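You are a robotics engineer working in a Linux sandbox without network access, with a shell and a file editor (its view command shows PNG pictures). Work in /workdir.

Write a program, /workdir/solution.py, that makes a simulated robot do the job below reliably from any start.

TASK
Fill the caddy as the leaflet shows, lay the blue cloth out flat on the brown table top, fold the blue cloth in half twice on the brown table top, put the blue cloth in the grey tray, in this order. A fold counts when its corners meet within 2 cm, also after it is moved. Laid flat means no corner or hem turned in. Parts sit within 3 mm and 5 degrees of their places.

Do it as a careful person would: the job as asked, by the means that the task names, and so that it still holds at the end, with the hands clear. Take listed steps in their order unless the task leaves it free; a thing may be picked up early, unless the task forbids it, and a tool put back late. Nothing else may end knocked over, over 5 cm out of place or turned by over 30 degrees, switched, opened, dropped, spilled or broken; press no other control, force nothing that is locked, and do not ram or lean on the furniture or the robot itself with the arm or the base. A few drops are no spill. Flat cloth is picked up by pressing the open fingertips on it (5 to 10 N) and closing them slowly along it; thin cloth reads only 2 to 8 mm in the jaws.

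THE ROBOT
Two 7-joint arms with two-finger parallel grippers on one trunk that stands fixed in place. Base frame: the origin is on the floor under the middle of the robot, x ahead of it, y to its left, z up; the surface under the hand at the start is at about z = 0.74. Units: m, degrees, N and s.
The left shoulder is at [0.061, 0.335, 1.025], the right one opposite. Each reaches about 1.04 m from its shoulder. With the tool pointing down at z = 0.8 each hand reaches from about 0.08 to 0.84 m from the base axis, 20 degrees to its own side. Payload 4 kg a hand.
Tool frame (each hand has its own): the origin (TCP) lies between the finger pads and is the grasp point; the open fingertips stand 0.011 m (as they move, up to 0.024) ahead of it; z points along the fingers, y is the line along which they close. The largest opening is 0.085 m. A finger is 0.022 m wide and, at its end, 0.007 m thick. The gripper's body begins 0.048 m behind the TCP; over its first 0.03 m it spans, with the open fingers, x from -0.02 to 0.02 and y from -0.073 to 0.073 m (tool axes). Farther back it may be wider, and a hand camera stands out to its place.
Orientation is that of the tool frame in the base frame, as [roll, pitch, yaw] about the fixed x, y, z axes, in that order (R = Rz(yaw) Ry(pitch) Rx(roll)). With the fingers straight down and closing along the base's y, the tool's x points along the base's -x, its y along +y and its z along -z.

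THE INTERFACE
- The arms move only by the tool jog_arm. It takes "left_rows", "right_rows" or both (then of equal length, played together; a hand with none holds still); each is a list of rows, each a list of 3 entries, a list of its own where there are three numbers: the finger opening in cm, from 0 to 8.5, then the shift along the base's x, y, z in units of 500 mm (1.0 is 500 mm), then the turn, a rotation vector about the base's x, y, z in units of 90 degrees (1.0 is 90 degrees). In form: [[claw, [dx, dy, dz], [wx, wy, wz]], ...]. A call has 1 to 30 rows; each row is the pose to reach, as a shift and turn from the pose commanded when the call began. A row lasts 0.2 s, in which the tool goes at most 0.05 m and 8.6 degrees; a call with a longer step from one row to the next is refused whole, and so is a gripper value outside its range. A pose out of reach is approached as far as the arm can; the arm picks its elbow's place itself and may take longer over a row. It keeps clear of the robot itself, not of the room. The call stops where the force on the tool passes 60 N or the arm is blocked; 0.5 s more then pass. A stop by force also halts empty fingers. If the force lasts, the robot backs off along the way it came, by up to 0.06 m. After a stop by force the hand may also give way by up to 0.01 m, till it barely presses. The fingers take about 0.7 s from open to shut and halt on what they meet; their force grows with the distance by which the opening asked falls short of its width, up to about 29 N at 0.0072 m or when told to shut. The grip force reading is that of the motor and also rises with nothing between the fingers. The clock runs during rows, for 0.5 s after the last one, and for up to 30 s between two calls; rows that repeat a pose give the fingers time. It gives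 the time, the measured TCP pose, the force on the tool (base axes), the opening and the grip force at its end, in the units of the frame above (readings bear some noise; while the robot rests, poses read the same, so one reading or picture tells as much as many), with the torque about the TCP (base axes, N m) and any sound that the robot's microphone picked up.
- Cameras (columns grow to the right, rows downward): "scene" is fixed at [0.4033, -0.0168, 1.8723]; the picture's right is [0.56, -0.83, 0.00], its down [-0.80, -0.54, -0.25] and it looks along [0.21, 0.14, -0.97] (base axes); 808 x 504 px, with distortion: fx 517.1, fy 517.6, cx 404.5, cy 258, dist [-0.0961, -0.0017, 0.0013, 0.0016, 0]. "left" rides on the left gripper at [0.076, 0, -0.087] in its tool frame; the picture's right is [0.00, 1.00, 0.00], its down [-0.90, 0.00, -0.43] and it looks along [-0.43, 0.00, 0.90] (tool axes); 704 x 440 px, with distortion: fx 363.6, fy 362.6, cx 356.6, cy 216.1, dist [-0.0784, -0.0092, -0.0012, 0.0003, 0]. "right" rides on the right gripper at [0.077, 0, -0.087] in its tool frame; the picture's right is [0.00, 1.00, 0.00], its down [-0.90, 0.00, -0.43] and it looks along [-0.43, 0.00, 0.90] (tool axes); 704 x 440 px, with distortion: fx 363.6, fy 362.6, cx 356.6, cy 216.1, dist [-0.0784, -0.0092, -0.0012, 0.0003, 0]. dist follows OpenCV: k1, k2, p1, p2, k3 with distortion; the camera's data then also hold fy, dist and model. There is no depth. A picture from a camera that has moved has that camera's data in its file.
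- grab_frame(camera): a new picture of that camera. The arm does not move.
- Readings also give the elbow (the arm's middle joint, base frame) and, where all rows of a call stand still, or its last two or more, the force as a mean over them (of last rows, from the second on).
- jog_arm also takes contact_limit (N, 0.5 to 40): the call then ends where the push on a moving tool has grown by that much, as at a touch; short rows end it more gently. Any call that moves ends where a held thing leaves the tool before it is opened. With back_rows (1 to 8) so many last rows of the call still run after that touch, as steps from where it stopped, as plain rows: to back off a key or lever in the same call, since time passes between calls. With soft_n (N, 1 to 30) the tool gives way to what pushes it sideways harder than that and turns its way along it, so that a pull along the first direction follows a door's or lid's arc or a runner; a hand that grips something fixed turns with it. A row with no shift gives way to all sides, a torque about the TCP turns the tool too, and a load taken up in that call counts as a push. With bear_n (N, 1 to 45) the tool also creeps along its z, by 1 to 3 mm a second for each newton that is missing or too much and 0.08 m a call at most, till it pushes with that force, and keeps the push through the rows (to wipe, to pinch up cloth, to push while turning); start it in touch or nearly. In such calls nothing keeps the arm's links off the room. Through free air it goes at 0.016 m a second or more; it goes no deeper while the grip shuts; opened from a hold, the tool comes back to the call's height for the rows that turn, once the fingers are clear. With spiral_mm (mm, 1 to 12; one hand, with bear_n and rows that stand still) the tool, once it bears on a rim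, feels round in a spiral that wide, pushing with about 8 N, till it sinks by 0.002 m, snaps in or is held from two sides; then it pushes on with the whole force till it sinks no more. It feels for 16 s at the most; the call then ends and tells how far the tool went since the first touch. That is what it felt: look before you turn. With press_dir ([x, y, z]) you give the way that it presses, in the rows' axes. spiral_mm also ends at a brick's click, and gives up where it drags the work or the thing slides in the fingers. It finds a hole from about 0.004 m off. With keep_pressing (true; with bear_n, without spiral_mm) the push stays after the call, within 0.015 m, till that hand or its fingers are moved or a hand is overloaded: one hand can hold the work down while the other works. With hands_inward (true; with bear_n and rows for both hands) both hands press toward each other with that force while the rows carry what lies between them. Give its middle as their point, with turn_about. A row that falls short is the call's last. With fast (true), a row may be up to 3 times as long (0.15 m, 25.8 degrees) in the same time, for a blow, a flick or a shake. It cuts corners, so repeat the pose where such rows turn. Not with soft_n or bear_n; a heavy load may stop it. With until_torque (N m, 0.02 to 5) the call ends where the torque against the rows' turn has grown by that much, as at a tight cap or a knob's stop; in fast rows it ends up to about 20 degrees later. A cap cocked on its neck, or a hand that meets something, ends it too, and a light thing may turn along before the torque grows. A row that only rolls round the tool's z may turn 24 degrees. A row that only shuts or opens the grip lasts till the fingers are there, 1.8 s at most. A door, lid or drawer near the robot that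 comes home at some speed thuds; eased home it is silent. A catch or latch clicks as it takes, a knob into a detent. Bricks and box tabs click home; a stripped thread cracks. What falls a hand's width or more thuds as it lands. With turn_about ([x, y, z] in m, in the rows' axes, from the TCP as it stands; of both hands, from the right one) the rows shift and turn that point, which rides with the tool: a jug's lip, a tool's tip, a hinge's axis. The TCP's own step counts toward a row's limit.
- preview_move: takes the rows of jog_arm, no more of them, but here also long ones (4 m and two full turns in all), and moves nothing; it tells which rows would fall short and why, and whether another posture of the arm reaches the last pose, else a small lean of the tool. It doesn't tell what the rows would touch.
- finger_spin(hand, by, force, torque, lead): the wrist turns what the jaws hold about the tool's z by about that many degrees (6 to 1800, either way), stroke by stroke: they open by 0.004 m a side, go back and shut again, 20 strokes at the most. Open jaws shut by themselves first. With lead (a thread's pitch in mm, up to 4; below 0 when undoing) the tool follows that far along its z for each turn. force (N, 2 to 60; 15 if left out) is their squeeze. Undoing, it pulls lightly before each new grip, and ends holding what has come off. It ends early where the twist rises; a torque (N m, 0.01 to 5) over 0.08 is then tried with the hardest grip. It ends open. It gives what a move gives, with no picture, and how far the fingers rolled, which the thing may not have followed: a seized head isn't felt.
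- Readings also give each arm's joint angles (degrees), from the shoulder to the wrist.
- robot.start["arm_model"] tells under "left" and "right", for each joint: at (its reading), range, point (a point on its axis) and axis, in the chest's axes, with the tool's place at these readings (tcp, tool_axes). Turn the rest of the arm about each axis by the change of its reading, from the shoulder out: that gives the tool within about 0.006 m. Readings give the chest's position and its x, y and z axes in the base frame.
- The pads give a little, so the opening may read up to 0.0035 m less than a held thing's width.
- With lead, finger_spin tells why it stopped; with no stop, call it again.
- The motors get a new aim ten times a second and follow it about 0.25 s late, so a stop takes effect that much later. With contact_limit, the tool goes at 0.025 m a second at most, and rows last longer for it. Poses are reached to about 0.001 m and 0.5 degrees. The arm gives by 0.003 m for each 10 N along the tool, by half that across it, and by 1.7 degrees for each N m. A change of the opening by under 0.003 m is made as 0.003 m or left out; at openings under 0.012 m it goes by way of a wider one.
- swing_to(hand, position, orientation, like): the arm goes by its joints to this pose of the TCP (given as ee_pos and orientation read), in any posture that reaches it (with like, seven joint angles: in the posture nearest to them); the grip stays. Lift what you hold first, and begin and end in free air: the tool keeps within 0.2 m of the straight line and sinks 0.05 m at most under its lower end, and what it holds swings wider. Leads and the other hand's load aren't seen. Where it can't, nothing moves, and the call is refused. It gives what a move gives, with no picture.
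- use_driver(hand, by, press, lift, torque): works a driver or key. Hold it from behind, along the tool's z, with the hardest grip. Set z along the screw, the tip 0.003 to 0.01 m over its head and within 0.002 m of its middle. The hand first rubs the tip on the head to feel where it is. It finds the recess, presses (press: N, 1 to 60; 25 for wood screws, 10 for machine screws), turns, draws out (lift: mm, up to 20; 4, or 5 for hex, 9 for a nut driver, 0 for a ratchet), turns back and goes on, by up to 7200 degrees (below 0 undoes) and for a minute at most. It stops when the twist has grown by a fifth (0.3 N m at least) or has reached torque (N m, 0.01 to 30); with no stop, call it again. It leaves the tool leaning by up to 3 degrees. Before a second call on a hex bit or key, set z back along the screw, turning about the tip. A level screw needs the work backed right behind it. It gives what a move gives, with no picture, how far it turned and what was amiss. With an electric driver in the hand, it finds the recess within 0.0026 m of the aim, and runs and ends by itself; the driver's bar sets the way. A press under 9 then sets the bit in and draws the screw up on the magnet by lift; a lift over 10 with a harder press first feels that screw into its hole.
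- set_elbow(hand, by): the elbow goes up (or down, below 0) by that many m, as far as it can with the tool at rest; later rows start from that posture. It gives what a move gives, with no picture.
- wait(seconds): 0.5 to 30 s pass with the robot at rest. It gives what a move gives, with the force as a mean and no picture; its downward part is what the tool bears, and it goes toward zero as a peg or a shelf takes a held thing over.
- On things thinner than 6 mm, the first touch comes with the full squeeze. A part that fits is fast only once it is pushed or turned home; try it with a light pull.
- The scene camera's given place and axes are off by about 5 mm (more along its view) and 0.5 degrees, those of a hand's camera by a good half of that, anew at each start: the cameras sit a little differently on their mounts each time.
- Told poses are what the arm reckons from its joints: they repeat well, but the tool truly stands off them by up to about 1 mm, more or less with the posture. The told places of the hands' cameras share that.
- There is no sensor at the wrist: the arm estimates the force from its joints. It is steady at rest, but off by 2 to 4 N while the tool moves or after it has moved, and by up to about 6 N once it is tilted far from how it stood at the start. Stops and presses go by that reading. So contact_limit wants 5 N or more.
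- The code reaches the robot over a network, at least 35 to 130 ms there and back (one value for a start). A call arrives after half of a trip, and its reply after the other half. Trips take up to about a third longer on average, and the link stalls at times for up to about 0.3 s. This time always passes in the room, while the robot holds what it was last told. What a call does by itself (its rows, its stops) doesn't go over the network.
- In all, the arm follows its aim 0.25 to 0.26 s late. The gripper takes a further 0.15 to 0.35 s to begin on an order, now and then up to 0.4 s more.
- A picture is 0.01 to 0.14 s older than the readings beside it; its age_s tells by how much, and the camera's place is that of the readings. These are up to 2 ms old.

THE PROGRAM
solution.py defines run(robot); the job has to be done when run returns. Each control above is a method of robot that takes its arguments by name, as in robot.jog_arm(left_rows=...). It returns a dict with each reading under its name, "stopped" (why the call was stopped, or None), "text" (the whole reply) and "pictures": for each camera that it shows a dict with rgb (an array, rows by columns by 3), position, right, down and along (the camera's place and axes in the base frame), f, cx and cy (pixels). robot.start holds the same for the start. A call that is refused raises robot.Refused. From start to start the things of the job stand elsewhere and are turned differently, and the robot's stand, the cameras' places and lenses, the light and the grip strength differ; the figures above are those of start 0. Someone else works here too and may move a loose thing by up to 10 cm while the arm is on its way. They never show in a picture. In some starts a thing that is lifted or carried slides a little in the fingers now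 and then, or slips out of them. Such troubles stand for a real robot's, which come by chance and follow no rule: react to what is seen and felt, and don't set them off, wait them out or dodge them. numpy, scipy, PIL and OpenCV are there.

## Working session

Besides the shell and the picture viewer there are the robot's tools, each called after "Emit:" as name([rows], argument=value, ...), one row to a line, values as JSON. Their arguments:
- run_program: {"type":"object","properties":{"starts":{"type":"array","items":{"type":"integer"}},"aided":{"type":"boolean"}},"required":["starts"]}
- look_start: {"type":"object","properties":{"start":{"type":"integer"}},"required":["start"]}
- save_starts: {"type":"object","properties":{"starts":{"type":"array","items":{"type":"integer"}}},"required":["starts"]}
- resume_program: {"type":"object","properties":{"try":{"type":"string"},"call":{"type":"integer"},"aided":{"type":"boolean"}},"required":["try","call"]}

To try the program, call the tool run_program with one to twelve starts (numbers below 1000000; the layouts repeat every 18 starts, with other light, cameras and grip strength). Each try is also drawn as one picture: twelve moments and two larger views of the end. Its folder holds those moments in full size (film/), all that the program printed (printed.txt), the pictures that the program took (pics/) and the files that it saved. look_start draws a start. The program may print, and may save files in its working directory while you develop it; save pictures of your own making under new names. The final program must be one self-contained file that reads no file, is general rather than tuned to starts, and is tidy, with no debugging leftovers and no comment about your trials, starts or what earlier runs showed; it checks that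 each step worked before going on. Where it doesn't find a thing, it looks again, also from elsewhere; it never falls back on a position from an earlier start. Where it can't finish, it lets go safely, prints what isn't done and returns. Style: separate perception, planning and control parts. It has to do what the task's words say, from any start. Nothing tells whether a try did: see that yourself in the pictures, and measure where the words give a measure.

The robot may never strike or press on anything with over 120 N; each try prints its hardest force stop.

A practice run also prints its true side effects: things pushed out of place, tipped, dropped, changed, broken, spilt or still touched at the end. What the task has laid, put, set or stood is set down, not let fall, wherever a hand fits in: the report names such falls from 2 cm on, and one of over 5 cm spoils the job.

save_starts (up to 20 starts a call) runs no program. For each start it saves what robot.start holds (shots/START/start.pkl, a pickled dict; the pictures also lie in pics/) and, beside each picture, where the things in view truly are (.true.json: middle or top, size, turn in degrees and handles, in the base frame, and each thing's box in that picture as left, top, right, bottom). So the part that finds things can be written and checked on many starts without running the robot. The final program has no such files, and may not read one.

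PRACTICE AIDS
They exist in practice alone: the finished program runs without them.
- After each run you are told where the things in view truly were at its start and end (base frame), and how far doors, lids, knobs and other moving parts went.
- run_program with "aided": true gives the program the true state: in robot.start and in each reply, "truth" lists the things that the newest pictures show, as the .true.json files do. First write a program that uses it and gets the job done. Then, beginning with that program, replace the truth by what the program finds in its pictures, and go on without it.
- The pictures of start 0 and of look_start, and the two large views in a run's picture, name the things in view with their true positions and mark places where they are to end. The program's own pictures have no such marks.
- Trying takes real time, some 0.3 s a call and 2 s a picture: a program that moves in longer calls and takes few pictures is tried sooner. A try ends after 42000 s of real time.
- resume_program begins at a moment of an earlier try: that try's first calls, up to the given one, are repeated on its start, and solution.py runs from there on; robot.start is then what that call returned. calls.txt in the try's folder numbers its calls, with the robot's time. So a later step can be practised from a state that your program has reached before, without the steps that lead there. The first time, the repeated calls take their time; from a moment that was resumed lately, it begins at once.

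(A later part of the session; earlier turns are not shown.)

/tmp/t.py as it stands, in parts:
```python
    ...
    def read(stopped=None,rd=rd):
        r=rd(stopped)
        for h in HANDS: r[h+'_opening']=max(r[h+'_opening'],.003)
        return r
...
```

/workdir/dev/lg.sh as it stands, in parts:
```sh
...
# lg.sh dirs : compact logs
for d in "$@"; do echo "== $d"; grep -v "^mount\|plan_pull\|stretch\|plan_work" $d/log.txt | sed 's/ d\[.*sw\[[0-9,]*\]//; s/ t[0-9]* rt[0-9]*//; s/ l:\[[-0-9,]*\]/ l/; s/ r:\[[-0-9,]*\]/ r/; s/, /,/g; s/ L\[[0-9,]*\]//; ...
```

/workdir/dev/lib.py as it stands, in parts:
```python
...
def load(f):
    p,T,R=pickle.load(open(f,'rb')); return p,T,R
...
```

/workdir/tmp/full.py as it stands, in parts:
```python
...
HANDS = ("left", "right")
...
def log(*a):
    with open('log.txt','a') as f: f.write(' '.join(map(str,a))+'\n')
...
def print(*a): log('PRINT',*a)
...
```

View /workdir/tmp/a.png

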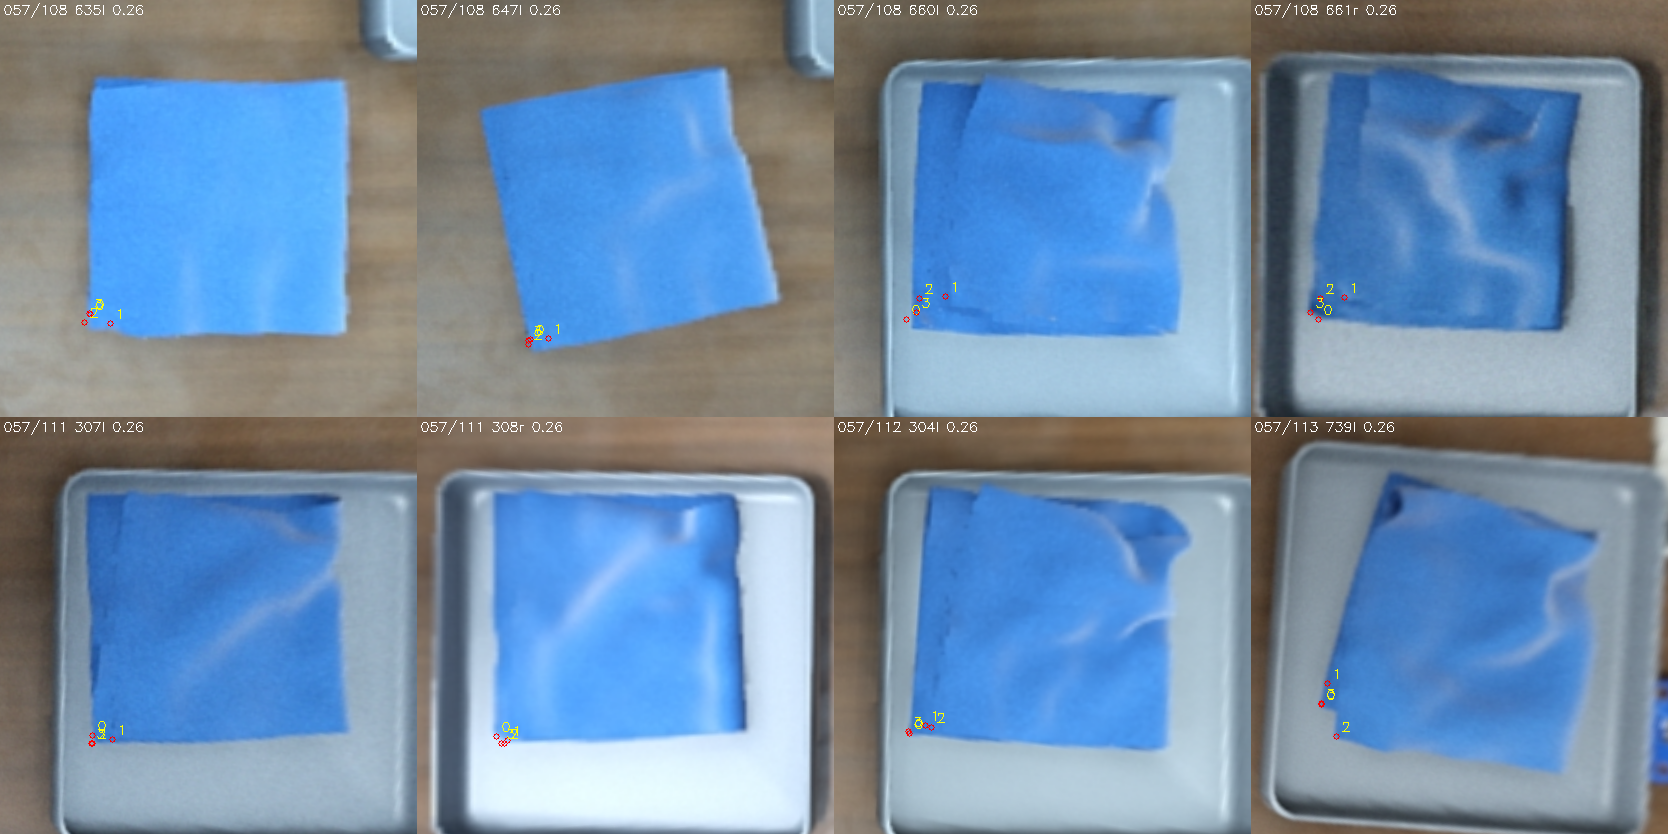

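```bash
cd /workdir; cat dev/k6.py dev/v.sh; for d in runs/05[3-6]_start107; do echo "== $d"; sed 's/ t[0-9]* rt[0-9]*//; s/, /,/g' $d/log.txt | cut -c1-170; done; grep -n -A22 "def plan_carrying" tmp/src_v7/46_plan_cloth.py
```

```text
def rel4(tag):
    c=corners(); log(' ',tag,str(((c-[*c[:,:2].mean(0),.74])*1e3).round().astype(int).tolist()).replace(' ',''),f"worst {worst():.0f} top {SPY.T['blue cloth']['top_z']*1e3-740:.0f} o{arms.opening('right')*1e3:.1f} open {SPY.T['blue cloth']['lies_open']}")
def drag(H,hold,out,spread):
    p=arms.pose('right'); D=.12
    why=arms.follow({'right':[turned_pose('right',at(p.xy+d*out,TOUCH+z),p.yaw) for d,z in ((.015,.035),(.04,.045),(.08,.036),(D-.03,.012),(D,.004))]},step=.025); rel4('dragged '+str(why or ''))
    if spread: H.smooth_out({'right':-np.array(hold.drift)[:2]},spread)
    else: H.release(['right'])
    rel4('released'); arms.travel({'right':tool_pose('right',at(np.array(SPY.T['blue cloth']['centre'][:2])+[.05,0],.9),-180)},OPEN,over=.85); snap(['right'])
def variant(H,cloth,kind,*a):
    p,q=cloth.side_toward(270); out=-leftward(unit(q-p)); mid=cloth.edge_near((p+q)/2); spread=0
    if kind=='scoop':
        bite,outside,push,lean=a; jaws=bite+outside
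        P=tool_pose('right',at(mid+(jaws/2-bite+TIP*math.sin(math.radians(lean)))*out,TOUCH),bearing(out)-90); P=replace(P,lean=tuple(-lean*out))
        hold=Hold({'right':P},{},0,0,jaws=100*jaws,push=push,drift=at(-jaws/2*out,0)); spread=100*jaws if outside<0 else 0
    elif kind=='along':
        inset,jaws,push=a; hold=Hold({'right':tool_pose('right',at(mid-inset*out,TOUCH),bearing(out))},{},0,0,jaws=jaws,push=push); spread=jaws
    elif kind=='corner':
        inset,jaws,push=a; k=cloth.corner_toward(-45); out=-k.inward
        hold=Hold({'right':tool_pose('right',at(k.xy-inset*out,TOUCH),bearing(out)+180)},{},0,0,jaws=jaws,push=push); spread=jaws
    got=ClothHands_take(H,hold); rel4('taken '+str((kind,)+a)); snap(['right'])
    if got: drag(H,hold,out,spread)
def run(robot):
    H=resume(robot,AREA,ML,MR); o=arms.pose('left').xy
    H.release(['left']); arms.travel({'left':tool_pose('left',[o[0]-.1,o[1]+.2,1.0],-90)},OPEN)
    arms.go({'right':swinging_path(arms.pose('right'),o+SHIFT,SWEEP)},step=.025); rel4(f'swung {SWEEP} {SHIFT}'); H.release(['right'])
    H.whereabouts=o-[.05,.06]; cloth=_look(H); rel4('fold2')
    for V in VARIANTS:
        variant(H,cloth,*V)
        if V is not VARIANTS[-1]: H.whereabouts=np.array(SPY.T['blue cloth']['centre'][:2]); cloth=_look(H)
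#!/bin/sh
# v.sh 'python constants' names...
cd /workdir; cat dev/state.py > dev/const.py; echo "$1" >> dev/const.py; shift; sh dev/mk.sh h0 r0 const "$@"
== runs/053_start107
mount left [ 0.51  1.15  0.84 -0.07  0.48  1.17]
mount right [ 0.57  0.97  2.76  0.01 -1.    3.81]
  swung 180 [0,0] [[2,4,5],[-2,-2,5],[0,1,1],[0,-2,3]] worst 7 top 19 o2.0 open 0.27
  fold2 [[2,4,5],[-2,-2,5],[0,1,1],[0,-3,4]] worst 7 top 14 o84.8 open 0.27
  taken ('corner',0.02,3.8,10.0) [[2,4,5],[3,-5,6],[-2,2,1],[-2,-2,4]] worst 10 top 27 o2.0 open 0.25
  dragged  [[4,5,5],[3,-6,6],[-3,3,1],[-3,-1,4]] worst 12 top 23 o2.0 open 0.26
  released [[3,5,5],[4,-6,6],[-3,3,1],[-3,-2,4]] worst 12 top 22 o37.6 open 0.26
== runs/054_start107
mount left [ 0.51  1.15  0.84 -0.07  0.48  1.17]
mount right [ 0.57  0.97  2.76  0.01 -1.    3.81]
  swung 180 [0,0] [[2,3,5],[-3,-3,5],[0,1,1],[0,-2,4]] worst 8 top 19 o2.0 open 0.26
  fold2 [[2,4,5],[-3,-3,5],[1,2,1],[1,-3,4]] worst 7 top 15 o84.8 open 0.26
  taken ('along',0.009,4.4,10.0) [[1,7,5],[-1,-12,7],[1,4,1],[0,1,3]] worst 19 top 30 o2.0 open 0.24
  dragged  [[2,9,5],[-4,-18,7],[2,5,1],[1,3,4]] worst 28 top 46 o2.0 open 0.23
  released [[3,8,6],[-8,-13,6],[4,3,1],[2,2,4]] worst 23 top 19 o44.4 open 0.27
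  taken ('corner',0.02,3.8,10.0) [[3,8,5],[-2,-15,5],[0,4,1],[-1,3,5]] worst 24 top 29 o2.0 open 0.26
  dragged  [[6,8,6],[-1,-14,6],[-2,5,1],[-3,3,5]] worst 23 top 27 o2.0 open 0.26
  released [[5,8,6],[-2,-15,7],[-2,5,1],[-3,3,5]] worst 24 top 29 o38.0 open 0.26
== runs/055_start107
mount left [ 0.51  1.15  0.84 -0.07  0.48  1.17]
mount right [ 0.57  0.97  2.76  0.01 -1.    3.81]
  swung 180 [0,0] [[2,4,5],[-2,-2,5],[0,1,1],[0,-2,3]] worst 7 top 19 o2.0 open 0.27
  fold2 [[2,4,5],[-2,-2,5],[0,1,1],[0,-3,4]] worst 7 top 14 o84.8 open 0.27
  taken ('corner',0.02,3.8,22.0) [[2,4,4],[1,-4,5],[-1,2,1],[-1,-2,3]] worst 8 top 28 o2.0 open 0.23
  dragged  [[3,4,5],[3,-4,6],[-4,2,1],[-4,-2,4]] worst 10 top 22 o1.6 open 0.26
  released [[3,4,5],[3,-4,7],[-3,2,1],[-3,-2,5]] worst 10 top 19 o38.4 open 0.26
== runs/056_start107
mount left [ 0.51  1.15  0.84 -0.07  0.48  1.17]
mount right [ 0.57  0.97  2.76  0.01 -1.    3.81]
  swung 180 [0,0] [[2,4,5],[-1,-1,5],[0,1,1],[-1,-3,4]] worst 8 top 19 o2.0 open 0.27
  fold2 [[2,3,5],[-1,-2,5],[0,1,1],[-1,-3,4]] worst 7 top 15 o84.8 open 0.27
  taken ('corner',0.013,2.8,12.0) [[3,3,5],[3,-3,7],[-3,1,1],[-3,-3,4]] worst 9 top 14 o0.0 open 0.26
149:def plan_carrying(cloth, bite):
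150-    """The right hand's pinch round the middle of the last fold. The inner finger stays, bite inside the fold;
151-    the outer one turns the fold up against it."""
152-    a, b = cloth.side_toward(270)
153-    out, jaws = -leftward(unit(b - a)), bite + 0.014
154-    pinch = tool_pose("right", at(cloth.edge_near((a + b) / 2) + (jaws / 2 - bite) * out, TOUCH), bearing(out) - 90)
155-    return Hold({"right": pinch}, {"right": pinch.yaw}, 0.0, bearing(out), jaws=100 * jaws, push=6.0, drift=at(-jaws / 2 * out, 0))
156-
157-
158-def loading_stations(start, tray, way):
159-    """The (middle, z) along which the folded cloth is drawn over the rim and onto the tray's floor."""
160-    out = direction(nearest_angle(tray.yaw, way, 90))
161-    rim, end, floor = tray.xy - TRAY / 2 * out, tray.xy + TO_LIP * out, TOUCH + TRAY_FLOOR - TABLE
162-    return [(0.7 * start + 0.3 * rim, TOUCH + 0.035), (rim, TOUCH + 0.045), (rim + 0.06 * out, TOUCH + 0.036),
163-            (end - 0.03 * out, floor + 0.012), (end, floor + 0.004)]
164-
165-
166-def carrying_path(hold, start, middle, width, z):
167-    """From the hands' poses straight up, then across and round with the cloth hanging between them."""
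168-    span = start.get("left", start["right"]).xy - start["right"].xy
169-    first_middle, first_line = start["right"].xy + span / 2, nearest_angle(bearing(span), hold.line)
170-    end = hold.poses(middle, width, z)
171-    path = {h: [] for h in start}
```

```bash
cd /workdir; cat dev/hook.py dev/xl.py dev/tail.py; sed -n 285,300p runs/057_start112/calls.txt | cut -c1-160
```

```text
# ================= dev hooks
import pickle, time
def log(*a):
    with open('log.txt','a') as f: f.write(' '.join(map(str,a))+'\n')
class Spy:
    def __init__(s,robot):
        s.r=robot; s.start=robot.start; s.Refused=robot.Refused; s.T={}; s.n=0; s.t0=time.time(); s.last=robot.start; s.upd(robot.start); s.k=0
    def upd(s,r):
        for t in r.get('truth',[]): s.T[t['name']]=t
    def __getattr__(s,name):
        def call(**kw):
            r=getattr(s.r,name)(**kw); s.n+=1; s.upd(r)
            if 'left_ee_pos' in r: s.last=r
            if name=='grab_frame':
                import sys; f=sys._getframe(1); names=[]
                while f and len(names)<4:
                    if f.f_code.co_name not in('picture','<listcomp>','<dictcomp>','g'): names.append(f.f_code.co_name)
                    f=f.f_back
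                cam=kw['camera']; s.k+=1; tag=names[1] if names[0]=='look' and len(names)>1 else names[0]
                pickle.dump((r['pictures'][cam],dict(s.T),{k:v for k,v in s.last.items() if k not in('pictures','truth')}),open(f'p{s.n:03d}{cam[0]}_{tag}.pkl','wb'))
            elif r.get('stopped') and 'as much as was asked' not in r['stopped']: log('  STOP',s.n,str(r['stopped'])[:110])
            return r
        return call
    def say(s,tag,hs=HANDS,cloth=True):
        L=s.last; t=s.T.get('blue cloth')
        log(tag,f"#{s.n} t{L['t']:.0f} rt{time.time()-s.t0:.0f}",*[f"|{h[0]} {(np.array(L[h+'_ee_pos'])*1000).round().astype(int).tolist()} F{np.round(L[h+'_force']).astype(int).tolist()} o{L[h+'_opening']*1000:.1f}".replace(', ',',') for h in hs],
            *([str((np.array(t['own_corners'])*1000-[0,0,740]).round().astype(int).tolist()).replace(' ',''),t.get('lies_open')] if t and cloth else []))
def trace(cls,name,hs=HANDS,cloth=True):
    f=getattr(cls,name)
    def g(self,*a,**k):
        try: r=f(self,*a,**k)
        except Trouble as e: SPY.say(name+' TROUBLE '+str(e),hs,cloth); raise
        SPY.say(name+(' -> '+str(np.round(r,3)) if isinstance(r,(float,bool,np.bool_)) else ''),hs,cloth); return r
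    setattr(cls,name,g)
_print=print
def print(*a): log('PRINT',*a)
def _wrap_survey(f):
    def survey(self,*a,**k):
        had={h:self.mounts[h] is None for h in HANDS}; r=f(self,*a,**k)
        for h in HANDS:
            if had[h] and self.mounts[h] is not None: log('mount',h,(self.mounts[h]*1000).round(2))
        return r
    return survey
Eyes.survey=_wrap_survey(Eyes.survey)
def spyfn(name,fmt):
    f=globals()[name]
    def g(*a,**k):
        r=f(*a,**k); log('  ',name,fmt(r,*a)); return r
    globals()[name]=g
arms=eyes=None
def corners(): return np.array(SPY.T['blue cloth']['own_corners'])
def pairs():
    c=corners(); return ' '.join(f'{i}{j}:{norm(c[i]-c[j])*1e3:.0f}' for i,j in itertools.combinations(range(4),2) if norm(c[i]-c[j])<0.08)
def begin(robot):
    global SPY,arms,eyes; SPY=Spy(robot); arms=Arms(SPY); eyes=Eyes(arms); return arms,eyes
def look(tag='look',z=1.06):
    c=SPY.T['blue cloth']['centre']; arms.travel({h:tool_pose(h,[c[0],c[1]+SIDE[h]*.13,z],-90*SIDE[h]) for h in HANDS},OPEN,over=0.9)
    for h in HANDS: eyes.look(h)
    SPY.say('LOOK '+tag+' '+pairs(),[])
def snap(hs=HANDS):
    for h in hs: eyes.look(h)
def press_pinch(P,w,push,steps=2,lift=0.015):
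    arms.follow({h:[p.at_height(TOUCH+0.003)] for h,p in P.items()},step=0.015)
    arms.bear({h:[w,w,w]+list(np.linspace(w,0,steps+1)[1:]) for h in P},push); SPY.say('shut',list(P),False)
    arms.follow({h:[arms.pose(h).shifted([0,0,lift])] for h in P}); SPY.say('pinched',list(P))
def lay(H,end,way,across,wd,yaws,lean=0,step=.02):
    def pp(back,z): return {h:Pose(at(end-way*back+SIDE[h]*wd/2*across,TOUCH+z),yaws[h],tuple(-SIDE[h]*lean*across)) for h in HANDS}
    st=[pp(H+.08,H+.02),pp(H+.05,H-.005),pp(H-.01,H-.035),pp(.03,.022),pp(0,.004)]
    arms.go({h:[st[0][h]] for h in HANDS},step=0.03); SPY.say('hang')
    arms.go({h:[s[h] for s in st[1:]] for h in HANDS},step=step); SPY.say('laid '+pairs())
def release(w=1.5):
    arms.set_jaws(HANDS,w); arms.go({h:[arms.pose(h).shifted([0,0,.05])] for h in HANDS},step=.025); SPY.say('released '+pairs())
def skew(tag,ps=((0,2),(0,3))):
    c=corners()[:,:2]; a,b=arms.pose('left'),arms.pose('right'); u=unit(a.xy-b.xy); v=leftward(u); L=np.column_stack([(c-b.xy)@u,np.abs((c-b.xy)@v)])*1e3
    log('   SKEW',tag,[(L[i]-L[j]).round().astype(int).tolist() for i,j in ps],'tq',[np.round(SPY.last[h+'_torque'],2).tolist() for h in HANDS])
def pinch2(P,w,push,steps=4,slide=None,lift=0.012,pre=3):
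    """slide: hand -> xy shift over the closing"""
    arms.follow({h:[p.at_height(TOUCH+0.003)] for h,p in P.items()},step=0.015)
    ops=[w]*pre+list(np.linspace(w,0,steps+1)[1:]); sh=[0]*pre+list(np.linspace(0,1,steps+1)[1:]); slide=slide or {}
    arms.jog({h:[(arms.pose(h).shifted([0.00015*(k%2)]).shifted(f*np.array(slide.get(h,(0,0)))),o) for k,(o,f) in enumerate(zip(ops,sh))] for h in P},bear_n=push); SPY.say('shut',list(P),False)
    if lift: arms.follow({h:[arms.pose(h).shifted([0,0,lift])] for h in P}); SPY.say('pinched',list(P))
def iron(sw,pin_xy,a,b,gap=.0035,step=.012):
    pn='left' if sw=='right' else 'right'; u=unit(np.subtract(b,a)); best=None
    for y1 in (90,-90):
        for y2 in range(0,360,30):
            S=tool_pose(sw,at(a,TOUCH),bearing(u)+y1); Pn=tool_pose(pn,at(pin_xy,TOUCH),y2)
            sc=min(gap_between_hands(S,Pn),.04)-abs(nearest_angle(S.yaw-bearing(u)-y1,0))/200-(abs(S.yaw-free_yaw(sw,a))+abs(Pn.yaw-free_yaw(pn,pin_xy)))/20000
            if best is None or sc>best[0]: best=(sc,S,Pn)
    _,S,Pn=best
    arms.travel({sw:S.at_height(.79),pn:Pn.at_height(.79)},0.0,over=.84)
    arms.follow({sw:[S.at_height(TOUCH+.004)],pn:[Pn.at_height(TOUCH+.002)]},step=.015)
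    arms.jog({pn:[(arms.pose(pn),0.0)]*3},bear_n=14,keep_pressing=True); SPY.say('pin',HANDS,False)
    p=arms.pose(sw).at_height(TOUCH+gap); arms.follow({sw:[p,p.shifted(np.subtract(b,a)*.65)]},step=step); SPY.say('half')
    arms.follow({sw:[p.shifted(np.subtract(b,a))]},step=step); SPY.say('swiped')
    arms.go({h:[arms.pose(h).shifted([0,0,.04])] for h in HANDS})
def pin_and(sw,pin_xy,a,u):
    pn='left' if sw=='right' else 'right'; best=None
    for y1 in (90,-90):
        for y2 in range(0,360,30):
            S=tool_pose(sw,at(a,TOUCH),bearing(u)+y1); Pn=tool_pose(pn,at(pin_xy,TOUCH),y2)
            sc=min(gap_between_hands(S,Pn),.04)-abs(nearest_angle(S.yaw-bearing(u)-y1,0))/200-(abs(S.yaw-free_yaw(sw,a))+abs(Pn.yaw-free_yaw(pn,pin_xy)))/20000
            if best is None or sc>best[0]: best=(sc,S,Pn)
    _,S,Pn=best
    arms.travel({sw:S.at_height(.79),pn:Pn.at_height(.79)},0.0,over=.84)
    arms.follow({sw:[S.at_height(TOUCH+.008)],pn:[Pn.at_height(TOUCH+.002)]},step=.015)
    arms.jog({pn:[(arms.pose(pn),0.0)]*3},bear_n=10,keep_pressing=True); return S
_run=run
def run(robot):
    try: _run(robot)
    except Exception:
        import traceback; log(traceback.format_exc()[-900:])
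285 434.1 s jog_arm
286 434.1 s grab_frame
287 437.2 s jog_arm
288 438.2 s jog_arm
289 438.2 s grab_frame
290 440.4 s jog_arm
291 440.6 s grab_frame
292 440.6 s grab_frame
293 444.6 s jog_arm
294 445.8 s jog_arm
295 453.3 s jog_arm
296 455.5 s jog_arm
297 455.5 s grab_frame
298 459.3 s jog_arm
299 459.3 s grab_frame
300 460.1 s jog_arm
```

```bash
cd /workdir; grep -B5 -A3 "arm was blocked; the commanded pose is now the measured one$" runs/057_start108/log.txt | cut -c1-200 | head -24; grep -B5 -A1 "STOP 824" runs/057_start109/log.txt | cut -c1-200; grep -B5 -A1 "fell short" runs/057_start113/log.txt | cut -c1-200; grep -c "blocked" runs/04[09]_start*/log.txt runs/052*/log.txt | grep -v ":0"; sed -n 238,250p runs/057_start108/calls.txt; ls runs/057_start108/pics | head -5; ls runs/057_start108/pics | wc -l; ls runs/057_start108/film
```

```text
  lay #215  l:c0[-16,-13,28]o2.1y-180 r:c1[26,-37,26]o2.1y-180 
LOOK sh 0.80 L[284,204,284,286] d[353,392] g[(-1,93),(-3,94),(-3,105),(-1,79)] sw[2,2,11,9] D398,302 S[167,270,292,287] #223 t305 rt1401 [[373,116,2],[416,-45,1],[661,-158,1],[659,134,8]] 0.79
  take #228  l:c0[22,-10,35]o2.1y-86 r:c3[15,21,24]o0.0y-87 
LOOK sh 0.82 L[266,211,287,287] d[340,398] g[(6,104),(10,83),(-2,105),(-2,78)] sw[6,7,10,19] D400,286 S[173,270,291,262] #237 t325 rt1500 [[374,123,1],[416,-45,1],[663,-153,1],[636,137,5]] 0.8
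  take #242  l:c0[3,10,35]o2.3y-361 r:c1[26,-11,36]o2.7y-179 
  STOP 246 stopped in row 1 (right hand): the arm was blocked; the commanded pose is now the measured one
PRINT cloth: stopped in row 1 (right hand): the arm was blocked; the commanded pose is now the measured one; looking again
LOOK sh 0.40  #254 t360 rt1747 [[593,93,2],[623,-60,1],[463,-139,17],[481,91,1]] 0.4
  take #258  l:c3[-14,-6,32]o2.1y-221 r:c1[-25,-29,33]o2.3y-244 
  stretch #805 0.191 
  LAY way 0 n 6
  lay #807  l:c2[-9,16,27]o2.0y-180 r:c1[-5,7,27]o2.0y-180 
LOOK sh 0.82 L[288,227,293,207] d[374,350] g[(2,101),(6,97),(1,89),(9,98)] sw[24,3,17,2] D348,324 S[279,192,260,212] #815 t1319 rt7824 [[332,-176,2],[610,-156,1],[608,36,1],[348,35,1]] 0.81
  take #820  l:c3[-29,1,36]o2.3y-355 r:c0[-13,10,35]o2.0y-180 
  STOP 824 stopped in row 1 (right hand): the arm was blocked; the commanded pose is now the measured one
PRINT cloth: stopped in row 1 (right hand): the arm was blocked; the commanded pose is now the measured one; looking again
  take #164  l:c0[-52,-15,16]o2.4y-213 r:c3[23,-3,34]o2.0y-184 13:79
  stretch #168 0.213 
  LAY way 0 n 6
  lay #170  l:c0[-44,-11,33]o2.8y-315 r:c3[-11,25,18]o2.0y-225 
LOOK sh 0.60  #179 t289 rt1426 [[648,-123,1],[447,-119,1],[368,-257,13],[592,-385,1]] 0.58
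PRINT cloth: the left arm fell short; looking again
LOOK sh 0.59  #190 t317 rt1489 [[648,-123,1],[447,-119,1],[368,-257,13],[592,-385,1]] 0.58
runs/040_start81/log.txt:1
runs/040_start86/log.txt:1
runs/049_start100/log.txt:2
runs/049_start101/log.txt:2
runs/049_start97/log.txt:2
238 329.2 s jog_arm
239 331.9 s jog_arm
240 333.0 s jog_arm
241 341.6 s jog_arm
242 343.0 s jog_arm
243 343.1 s grab_frame
244 343.1 s grab_frame
245 346.1 s jog_arm
246 347.2 s jog_arm
247 348.5 s jog_arm
248 351.7 s jog_arm
249 353.5 s jog_arm
250 354.6 s jog_arm
000_left.json
000_left.png
000_right.json
000_right.png
000_scene.json
412
00_0s.png
01_35s.png
02_72s.png
03_123s.png
04_174s.png
05_243s.png
06_342s.png
07_476s.png
08_625s.png
09_771s.png
10_904s.png
11_1014s.png
```

```bash
cd /workdir; for f in runs/049_start100 runs/049_start101 runs/049_start97 runs/040_start81 runs/040_start86; do grep -B2 -m1 "STOP.*blocked" $f/log.txt | cut -c1-130; done; echo; grep -h "fell short" -B2 runs/04[09]*/log.txt runs/052*/log.txt | cut -c1-130 | head -30; python3 - <<'P'
exec(open('/workdir/dev/lib.py').read())
for f in ['runs/057_start108/p244r_snap.pkl','runs/057_start109/p822r_snap.pkl','runs/057_start113/p179r_look.pkl']:
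    p,T,R=load(f)
    for h in HANDS: print(h,R[h+'_ee_pos'],R[h+'_orientation'],R[h+'_joint angles'],R[h+'_elbow'])
print([ (j['range']) for j in pickle.load(open(sorted(glob.glob('shots/*/start.pkl'))[0],'rb'))['arm_model']['left']['joints']] if 1 else '')
P
```

```text
  take #376  l:[-88,-46,-83,-66]o3.9 r:c1[-62,61,13]o2.0y-225 01:49 02:14 03:22 12:43 13:31 23:21
  stretch #380 0.176 02:42 03:32 12:73 23:26
  STOP 381 stopped in row 8 (left hand): the arm was blocked (arm near the other arm); the commanded pose is now the meas
  take #120  l:c0[16,-9,34]o2.0y-141 r:c3[-36,23,13]o2.0y-141 13:40
  stretch #124 0.175 
  STOP 125 stopped in row 8 (left hand): the arm was blocked (arm near the other arm); the commanded pose is now the meas
  take #157  l:c0[40,4,20]o2.6y-112 r:c3[-2,0,24]o1.9y-177 13:46
  stretch #161 0.210 
  STOP 162 stopped in row 8 (left hand): the arm was blocked (arm near the other arm); the commanded pose is now the meas
  stretch #136 0.207 
PRINT cloth: it slipped out of the fingers; looking again
  STOP 139 stopped in row 13 (left hand): the arm was blocked; the commanded pose is now the measured one
  take #95  l:c3[14,-26,31]o2.4y-87 r:c2[27,-6,32]o2.4y-240 01:69
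  stretch #99 0.165 
  STOP 100 stopped in row 8 (left hand): the arm was blocked (arm near the other arm); the commanded pose is now the meas

  lay #327  l:[120,8,8,32]o1.9 r:[119,-1,-11,61]o3.0 12:12 13:66 23:75
LOOK sh 0.27 12:23 13:76 #335 t519 rt3776 [[566,-326,1],[572,-153,13],[586,-139,1],[544,-223,6]] 0.28
PRINT cloth: the left arm fell short; looking again
left [0.3744, 0.0852, 0.7759] [-179.1, 0.1, 179.1] [-6.6, 75.3, -84.7, 114.5, 79.0, 78.3, 74.7] [0.4611, 0.387, 1.138]
right [0.3907, -0.0554, 0.7767] [-178.8, -0.3, 1.2] [55.4, 39.9, 24.0, 111.0, -29.2, 34.3, -10.8] [0.219, -0.11, 1.346]
left [0.3463, 0.0145, 0.7768] [179.9, -0.1, -174.6] [7.2, 66.6, -73.5, 108.3, 71.3, 68.2, 66.2] [0.4422, 0.2921, 1.198]
right [0.3451, -0.1371, 0.7774] [-179.8, -0.3, -0.4] [51.1, 33.9, 23.5, 126.5, -32.0, 24.9, -2.2] [0.2129, -0.1499, 1.3729]
left [0.4849, -0.1147, 1.0596] [180.0, 0.2, 89.9] [58.4, 48.8, 44.8, 34.9, -33.3, 103.5, -123.8] [0.234, 0.062, 1.299]
right [0.4848, -0.3756, 1.06] [180.0, 0.1, -90.2] [15.1, 17.2, 29.6, 85.2, -8.7, 79.9, -75.2] [0.1839, -0.3029, 1.4261]Traceback (most recent call last):
  File "<stdin>", line 5, in <module>
KeyError: 'joints'
```

```bash
cd /workdir; python3 dev/t49.py runs/057_start109 runs/057_start113 runs/057_start108 2>/dev/null | cut -c1-175
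```

```text
== runs/057_start109
   l:c0[32,5,33]o2.0y-359 r:c2[-9,20,33]o2.0y-127 w 0.320 <      -> #110 0.48
   l:c0[-42,-3,21]o2.3y-226 r:c3[-33,12,7]o2.0y-132 w 0.199 >      -> #129 0.73
   l:c3[-9,-9,33]o2.3y-200 r:c2[-10,10,36]o2.0y-181  w 0.205 <      -> #147 0.97 c0FL:-4,4 c1FR:1,1 c2NR:1,1 c3NL:2,1 cw
FOLD
>      .. #282 0.27
   r:c0[13,0,13]o2.3y-51 ^      -> #299 0.24
w 0.157 <    l:c3[-4,-21,31]o2.0y-227 r:c2[-16,8,35]o2.3y-232 w 0.213 >      -> #359 0.92 c0NL:-2,6 c1NR:-4,1 c2FR:43,1 c3FL:41,1 ccw
   l:c0[14,2,33]o2.0y-356 r:c1[6,17,35]o2.0y-176  w 0.204 <      -> #379 0.95 c0NL:3,1 c1NR:21,1 c2FR:6,1 c3FL:61,2 ccw
   l:c2[14,-6,34]o2.0y-265 r:c1[-21,23,31]o2.0y-146  w 0.233 >      -> #399 0.95 c0NR:2,1 c1FR:39,1 c2FL:5,1 c3NL:7,1 ccw
   l:c3[1,19,35]o2.0y-349 r:c0[-12,8,35]o1.7y-165  w 0.223 <      -> #419 0.96 c0NR:-4,3 c1FR:5,2 c2FL:3,1 c3NL:30,1 ccw
   l:c2[11,-12,31]o2.0y-174 r:c1[12,12,32]o2.0y-178  w 0.207 >      -> #437 0.99 c0NR:2,4 c1FR:-0,2 c2FL:-0,1 c3NL:8,8 ccw
     .. #509 1.0 c0NR:-1,1 c1FR:3,2 c2FL:0,1 c3NL:14,3 ccw
   l:c1[10,-41,34]o0.3y-269 r:c0[12,15,31]o2.0y-268       -> #523 0.96 c0NR:4,1 c1FR:-2,2 c2FL:3,1 c3NL:13,5 ccw
     .. #607 1.0 c0NR:-1,2 c1FR:1,3 c2FL:1,1 c3NL:24,5 ccw
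   l:c1[10,-41,34]o0.0y-269 r:c0[12,11,35]o2.0y-268       -> #621 0.98 c0NR:1,1 c1FR:0,2 c2FL:0,1 c3NL:20,7 ccw
     .. #707 1.01 c0NR:-3,3 c1FR:1,3 c2FL:2,1 c3NL:23,9 ccw
   l:c3[-15,21,29]o2.0y-364 r:c0[-12,10,36]o2.0y-178  w 0.206 <      -> #727 0.97 c0NR:-2,1 c1FR:5,1 c2FL:19,1 c3NL:14,4 ccw
     .. #797 0.99 c0NR:-2,2 c1FR:13,1 c2FL:27,1 c3NL:14,3 ccw
   l:c2[-2,0,32]o2.0y-173 r:c1[8,12,31]o2.0y-184  w 0.191 >      -> #815 0.82
   l:c3[-29,1,36]o2.3y-355 r:c0[-13,10,35]o2.0y-180       -> #832 0.47
   l:c3[-38,8,1]o3.3y-187 r:c1[-22,0,12]o1.7y-142  w 0.264 >      -> #851 0.41
   l:c2[14,11,26]o2.0y-320 r:c1[-10,10,34]o2.0y-127 w 0.195 < == runs/057_start113
   l:c0[34,-1,4]o2.8y-355 r:c2[12,0,20]o3.2y-209 w 0.260 <      -> #160 0.42
   l:c0[-52,-15,16]o2.4y-213 r:c3[23,-3,34]o2.0y-184 w 0.213 >      -> #179 0.6
   l:c0[22,-1,24]o2.0y-174 r:c3[-9,22,33]o2.8y-187  w 0.218 >      -> #208 0.88 c0FL:-2,1 c1NL:2,1 c2NR:-4,3 c3FR:35,1 ccw
   l:c1[11,11,34]o2.0y-361 r:c2[-11,11,33]o2.0y-170  w 0.208 <      -> #228 1.0 c0FL:5,1 c1NL:3,2 c2NR:-2,7 c3FR:17,1 ccw
     .. #274 1.01 c0FL:6,2 c1NL:3,3 c2NR:5,5 c3FR:19,1 ccw
   l:c0[9,-18,31]o0.0y-186 r:c3[1,-3,32]o2.0y-189       -> #286 1.0 c0FL:4,1 c1NL:2,2 c2NR:7,5 c3FR:21,1 ccw
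     .. #356 1.02 c0FL:13,1 c1NL:2,3 c2NR:1,7 c3FR:32,1 ccw
   l:c1[10,-12,33]o2.0y-87 r:c0[11,13,33]o2.0y-93  w 0.207 >      -> #375 1.02 c0FR:6,1 c1FL:2,1 c2NL:7,5 c3NR:14,1 ccw
     .. #433 1.0 c0FR:15,1 c1FL:2,1 c2NL:7,7 c3NR:40,1 ccw
   l:c2[8,-13,30]o2.0y-88 r:c1[9,12,33]o2.0y-90  w 0.208 >      -> #452 1.02 c0NR:8,1 c1FR:4,1 c2FL:4,7 c3NL:6,1 ccw
     .. #510 1.01 c0NR:17,1 c1FR:4,3 c2FL:14,7 c3NL:12,1 ccw
   l:c3[-14,11,33]o2.0y-262 r:c2[8,15,26]o2.0y-92  w 0.197 >      -> #530 0.99 c0NL:10,1 c1NR:1,2 c2FR:1,6 c3FL:24,1 ccw
     .. #602 1.03 c0NL:9,1 c1NR:2,2 c2FR:12,6 c3FL:21,1 ccw
   l:c0[13,9,33]o2.0y-365 r:c1[-12,11,35]o2.0y-181  w 0.207 <      -> #622 1.0 c0NL:-5,1 c1NR:1,1 c2FR:6,1 c3FL:9,1 ccw
FOLD
> == runs/057_start108
   l:c3[27,4,22]o2.7y-69 r:c2[23,0,24]o2.1y-244 w 0.199 >      -> #205 0.62
   l:c0[-10,-10,35]o2.3y-187 r:c1[4,-5,34]o2.3y-172  w 0.163 <      -> #223 0.8
   l:c0[22,-10,35]o2.1y-86 r:c3[15,21,24]o0.0y-87       -> #237 0.82
   l:c0[3,10,35]o2.3y-361 r:c1[26,-11,36]o2.7y-179       -> #254 0.4
   l:c3[-14,-6,32]o2.1y-221 r:c1[-25,-29,33]o2.3y-244  w 0.318 <      -> #272 0.35
   l:c3[0,-15,34]o3.6y-108 r:c0[11,10,33]o2.1y-141  w 0.179 >      -> #290 0.75
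   l:c0[11,-46,35]o0.0y-273 r:c1[2,18,34]o2.1y-285       -> #304 0.75
   l:c0[0,-19,34]o1.7y-273 r:c1[12,10,35]o2.3y-285  w 0.196 >      -> #323 0.97 c0FL:1,1 c1FR:23,1 c2NR:1,1 c3NL:19,13 cw
     .. #379 0.99 c0FL:-1,1 c1FR:28,1 c2NR:3,1 c3NL:9,6 cw
   l:c3[-43,-11,5]o1.7y-268 r:c2[-10,11,35]o2.1y-183  w 0.196 <      -> #398 1.0 c0FL:0,1 c1FR:10,1 c2NR:2,1 c3NL:17,14 cw
     .. #456 1.01 c0FL:1,1 c1FR:14,1 c2NR:1,1 c3NL:30,10 cw
   l:c0[15,-9,33]o2.1y-174 r:c1[4,27,34]o2.1y-172  w 0.191 >      -> #474 1.0 c0FL:4,1 c1FR:20,0 c2NR:3,1 c3NL:12,10 cw
     .. #530 0.98 c0FL:2,1 c1FR:27,1 c2NR:1,1 c3NL:12,5 cw
   l:c3[-7,-12,31]o2.1y-186 r:c2[-8,12,35]o2.1y-187  w 0.206 <      -> #548 0.99 c0FL:2,1 c1FR:6,1 c2NR:1,1 c3NL:8,6 cw
FOLD
> 
```

```bash
cd /workdir; python3 - <<'P'
exec(open('/workdir/dev/lib.py').read())
rows=[]
for d in sorted(glob.glob('runs/052*')+glob.glob('runs/057*')+glob.glob('runs/049*')):
    for l in open(d+'/log.txt'):
        m=re.match(r'  take #(\d+) (.*)',l)
        if not m or 'c' not in m[2]: continue
        n=int(m[1]); fs=sorted(glob.glob(f'{d}/p{n+1:03d}?_snap.pkl'))
        if not fs: continue
        p,T,R=load(fs[0])
        for mm in re.finditer(r'([lr]):c(\d)\[(-?\d+),(-?\d+),(-?\d+)\]o([\d.]+)y(-?\d+)',m[2]):
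            h='left' if mm[1]=='l' else 'right'; rot=Rotation.from_euler('xyz',R[h+'_orientation'],degrees=True)
            ty=math.degrees(math.asin(rot.apply([0,1,0])[2])); tx=math.degrees(math.asin(rot.apply([1,0,0])[2]))
            rows.append((d[5:8]+'/'+d[14:],n,mm[0],float(mm[6]),tx,ty,R[h+'_ee_pos']))
print(len(rows),'misses',sum(r[3]<1.1 for r in rows))
for r in rows:
    if r[3]<1.1 or abs(r[5])>1.2: print(r[0],r[1],r[2],f'tx{r[4]:.1f} ty{r[5]:.1f}',np.round(r[6],2))
P
```

```text
400 misses 19
049/101 261 r:c0[10,13,32]o2.0y-87 tx1.6 ty1.3 [0.59 0.13 0.77]
049/101 455 l:c1[28,-25,34]o0.0y-229 tx0.3 ty0.1 [0.5  0.13 0.77]
049/101 486 l:c1[-6,34,34]o0.0y-192 tx0.0 ty0.2 [0.44 0.1  0.78]
049/101 498 l:c1[-4,38,34]o0.0y-189 tx0.3 ty-0.0 [0.43 0.1  0.78]
049/101 510 l:c1[-10,40,35]o0.0y-186 tx0.2 ty-0.0 [0.43 0.1  0.78]
049/101 522 l:c1[-10,44,34]o0.0y-185 tx0.4 ty0.1 [0.43 0.11 0.78]
049/94 571 r:c2[-10,11,35]o0.0y-180 tx0.0 ty-0.1 [ 0.39 -0.06  0.78]
049/97 321 r:c3[4,8,25]o0.0y-175 tx-0.0 ty0.3 [ 0.49 -0.11  0.78]
052/102 148 l:c1[5,-51,36]o0.0y-273 tx3.4 ty-3.8 [ 0.57 -0.17  0.77]
052/103 101 r:c3[0,50,35]o0.0y-76 tx2.4 ty4.6 [0.63 0.13 0.77]
052/103 115 r:c3[5,49,37]o0.0y-85 tx3.8 ty5.6 [0.63 0.13 0.77]
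052/103 129 r:c3[5,45,39]o0.0y-88 tx4.9 ty6.5 [0.63 0.14 0.78]
052/103 143 r:c3[5,48,37]o0.0y-89 tx4.5 ty5.4 [0.64 0.14 0.77]
052/103 194 l:c3[-9,-29,32]o1.9y-270 tx1.7 ty-2.0 [ 0.61 -0.11  0.77]
052/103 212 r:c3[19,14,36]o0.0y-106 tx3.1 ty2.3 [0.62 0.11 0.78]
052/103 262 r:c3[4,23,34]o1.2y-92 tx3.9 ty4.6 [0.62 0.12 0.77]
057/108 228 r:c3[15,21,24]o0.0y-87 tx2.1 ty3.3 [0.61 0.12 0.77]
057/108 295 l:c0[11,-46,35]o0.0y-273 tx2.2 ty-3.0 [ 0.61 -0.12  0.77]
057/108 309 l:c0[0,-19,34]o1.7y-273 tx2.1 ty-2.6 [ 0.61 -0.12  0.77]
057/109 384 l:c2[14,-6,34]o2.0y-265 tx6.7 ty-5.7 [ 0.59 -0.19  0.77]
057/109 514 l:c1[10,-41,34]o0.3y-269 tx3.6 ty-3.4 [ 0.57 -0.17  0.77]
057/109 612 l:c1[10,-41,34]o0.0y-269 tx2.9 ty-2.9 [ 0.57 -0.17  0.77]
057/111 171 r:c3[19,2,32]o0.0y-226 tx-0.1 ty-0.2 [ 0.65 -0.26  0.77]
057/113 194 l:c0[22,-1,24]o2.0y-174 tx2.8 ty3.2 [ 0.62 -0.14  0.77]
057/113 278 l:c0[9,-18,31]o0.0y-186 tx3.4 ty2.0 [ 0.62 -0.15  0.77]
```

```bash
cd /workdir; ls runs/057_start109 | grep -E "p(39|40|41)"; ls runs/057_start113 | grep -E "p(51|52|53)"; cat dev/m.py | head -20
```

```text
p391l_snap.pkl
p392r_snap.pkl
p398l_look.pkl
p399r_look.pkl
p405l_snap.pkl
p406r_snap.pkl
p411l_snap.pkl
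p412r_snap.pkl
p418l_look.pkl
p419r_look.pkl
p510r_look.pkl
p516l_snap.pkl
p517r_snap.pkl
p522l_snap.pkl
p523r_snap.pkl
p529l_look.pkl
p530r_look.pkl
p538l_look.pkl
p539r_look.pkl
# m.py out cols scale files...
exec(open('/workdir/dev/lib.py').read()); sys.path.insert(0,'dev'); import vis
ims=[]
for f in sys.argv[4:]:
    im=np.ascontiguousarray(load(f)[0]['rgb'][...,::-1]) if f.endswith('pkl') else cv2.imread(f)
    im=cv2.resize(im,None,fx=float(sys.argv[3]),fy=float(sys.argv[3]),interpolation=cv2.INTER_AREA); cv2.putText(im,'/'.join(f.split('/')[-2:])[9:-4],(2,12),0,.4,(0,255,255),1); ims.append(im)
cv2.imwrite(sys.argv[1],vis.grid(ims,int(sys.argv[2])))
```

```bash
cd /workdir; A=runs/057_start109; B=runs/057_start113; python3 dev/m.py tmp/a.png 4 0.58 $A/p399r_look.pkl $A/p405l_snap.pkl $A/p411l_snap.pkl $A/p418l_look.pkl $B/p509l_look.pkl $B/p516l_snap.pkl $B/p522l_snap.pkl $B/p529l_look.pkl
```

```text
(no output)
```

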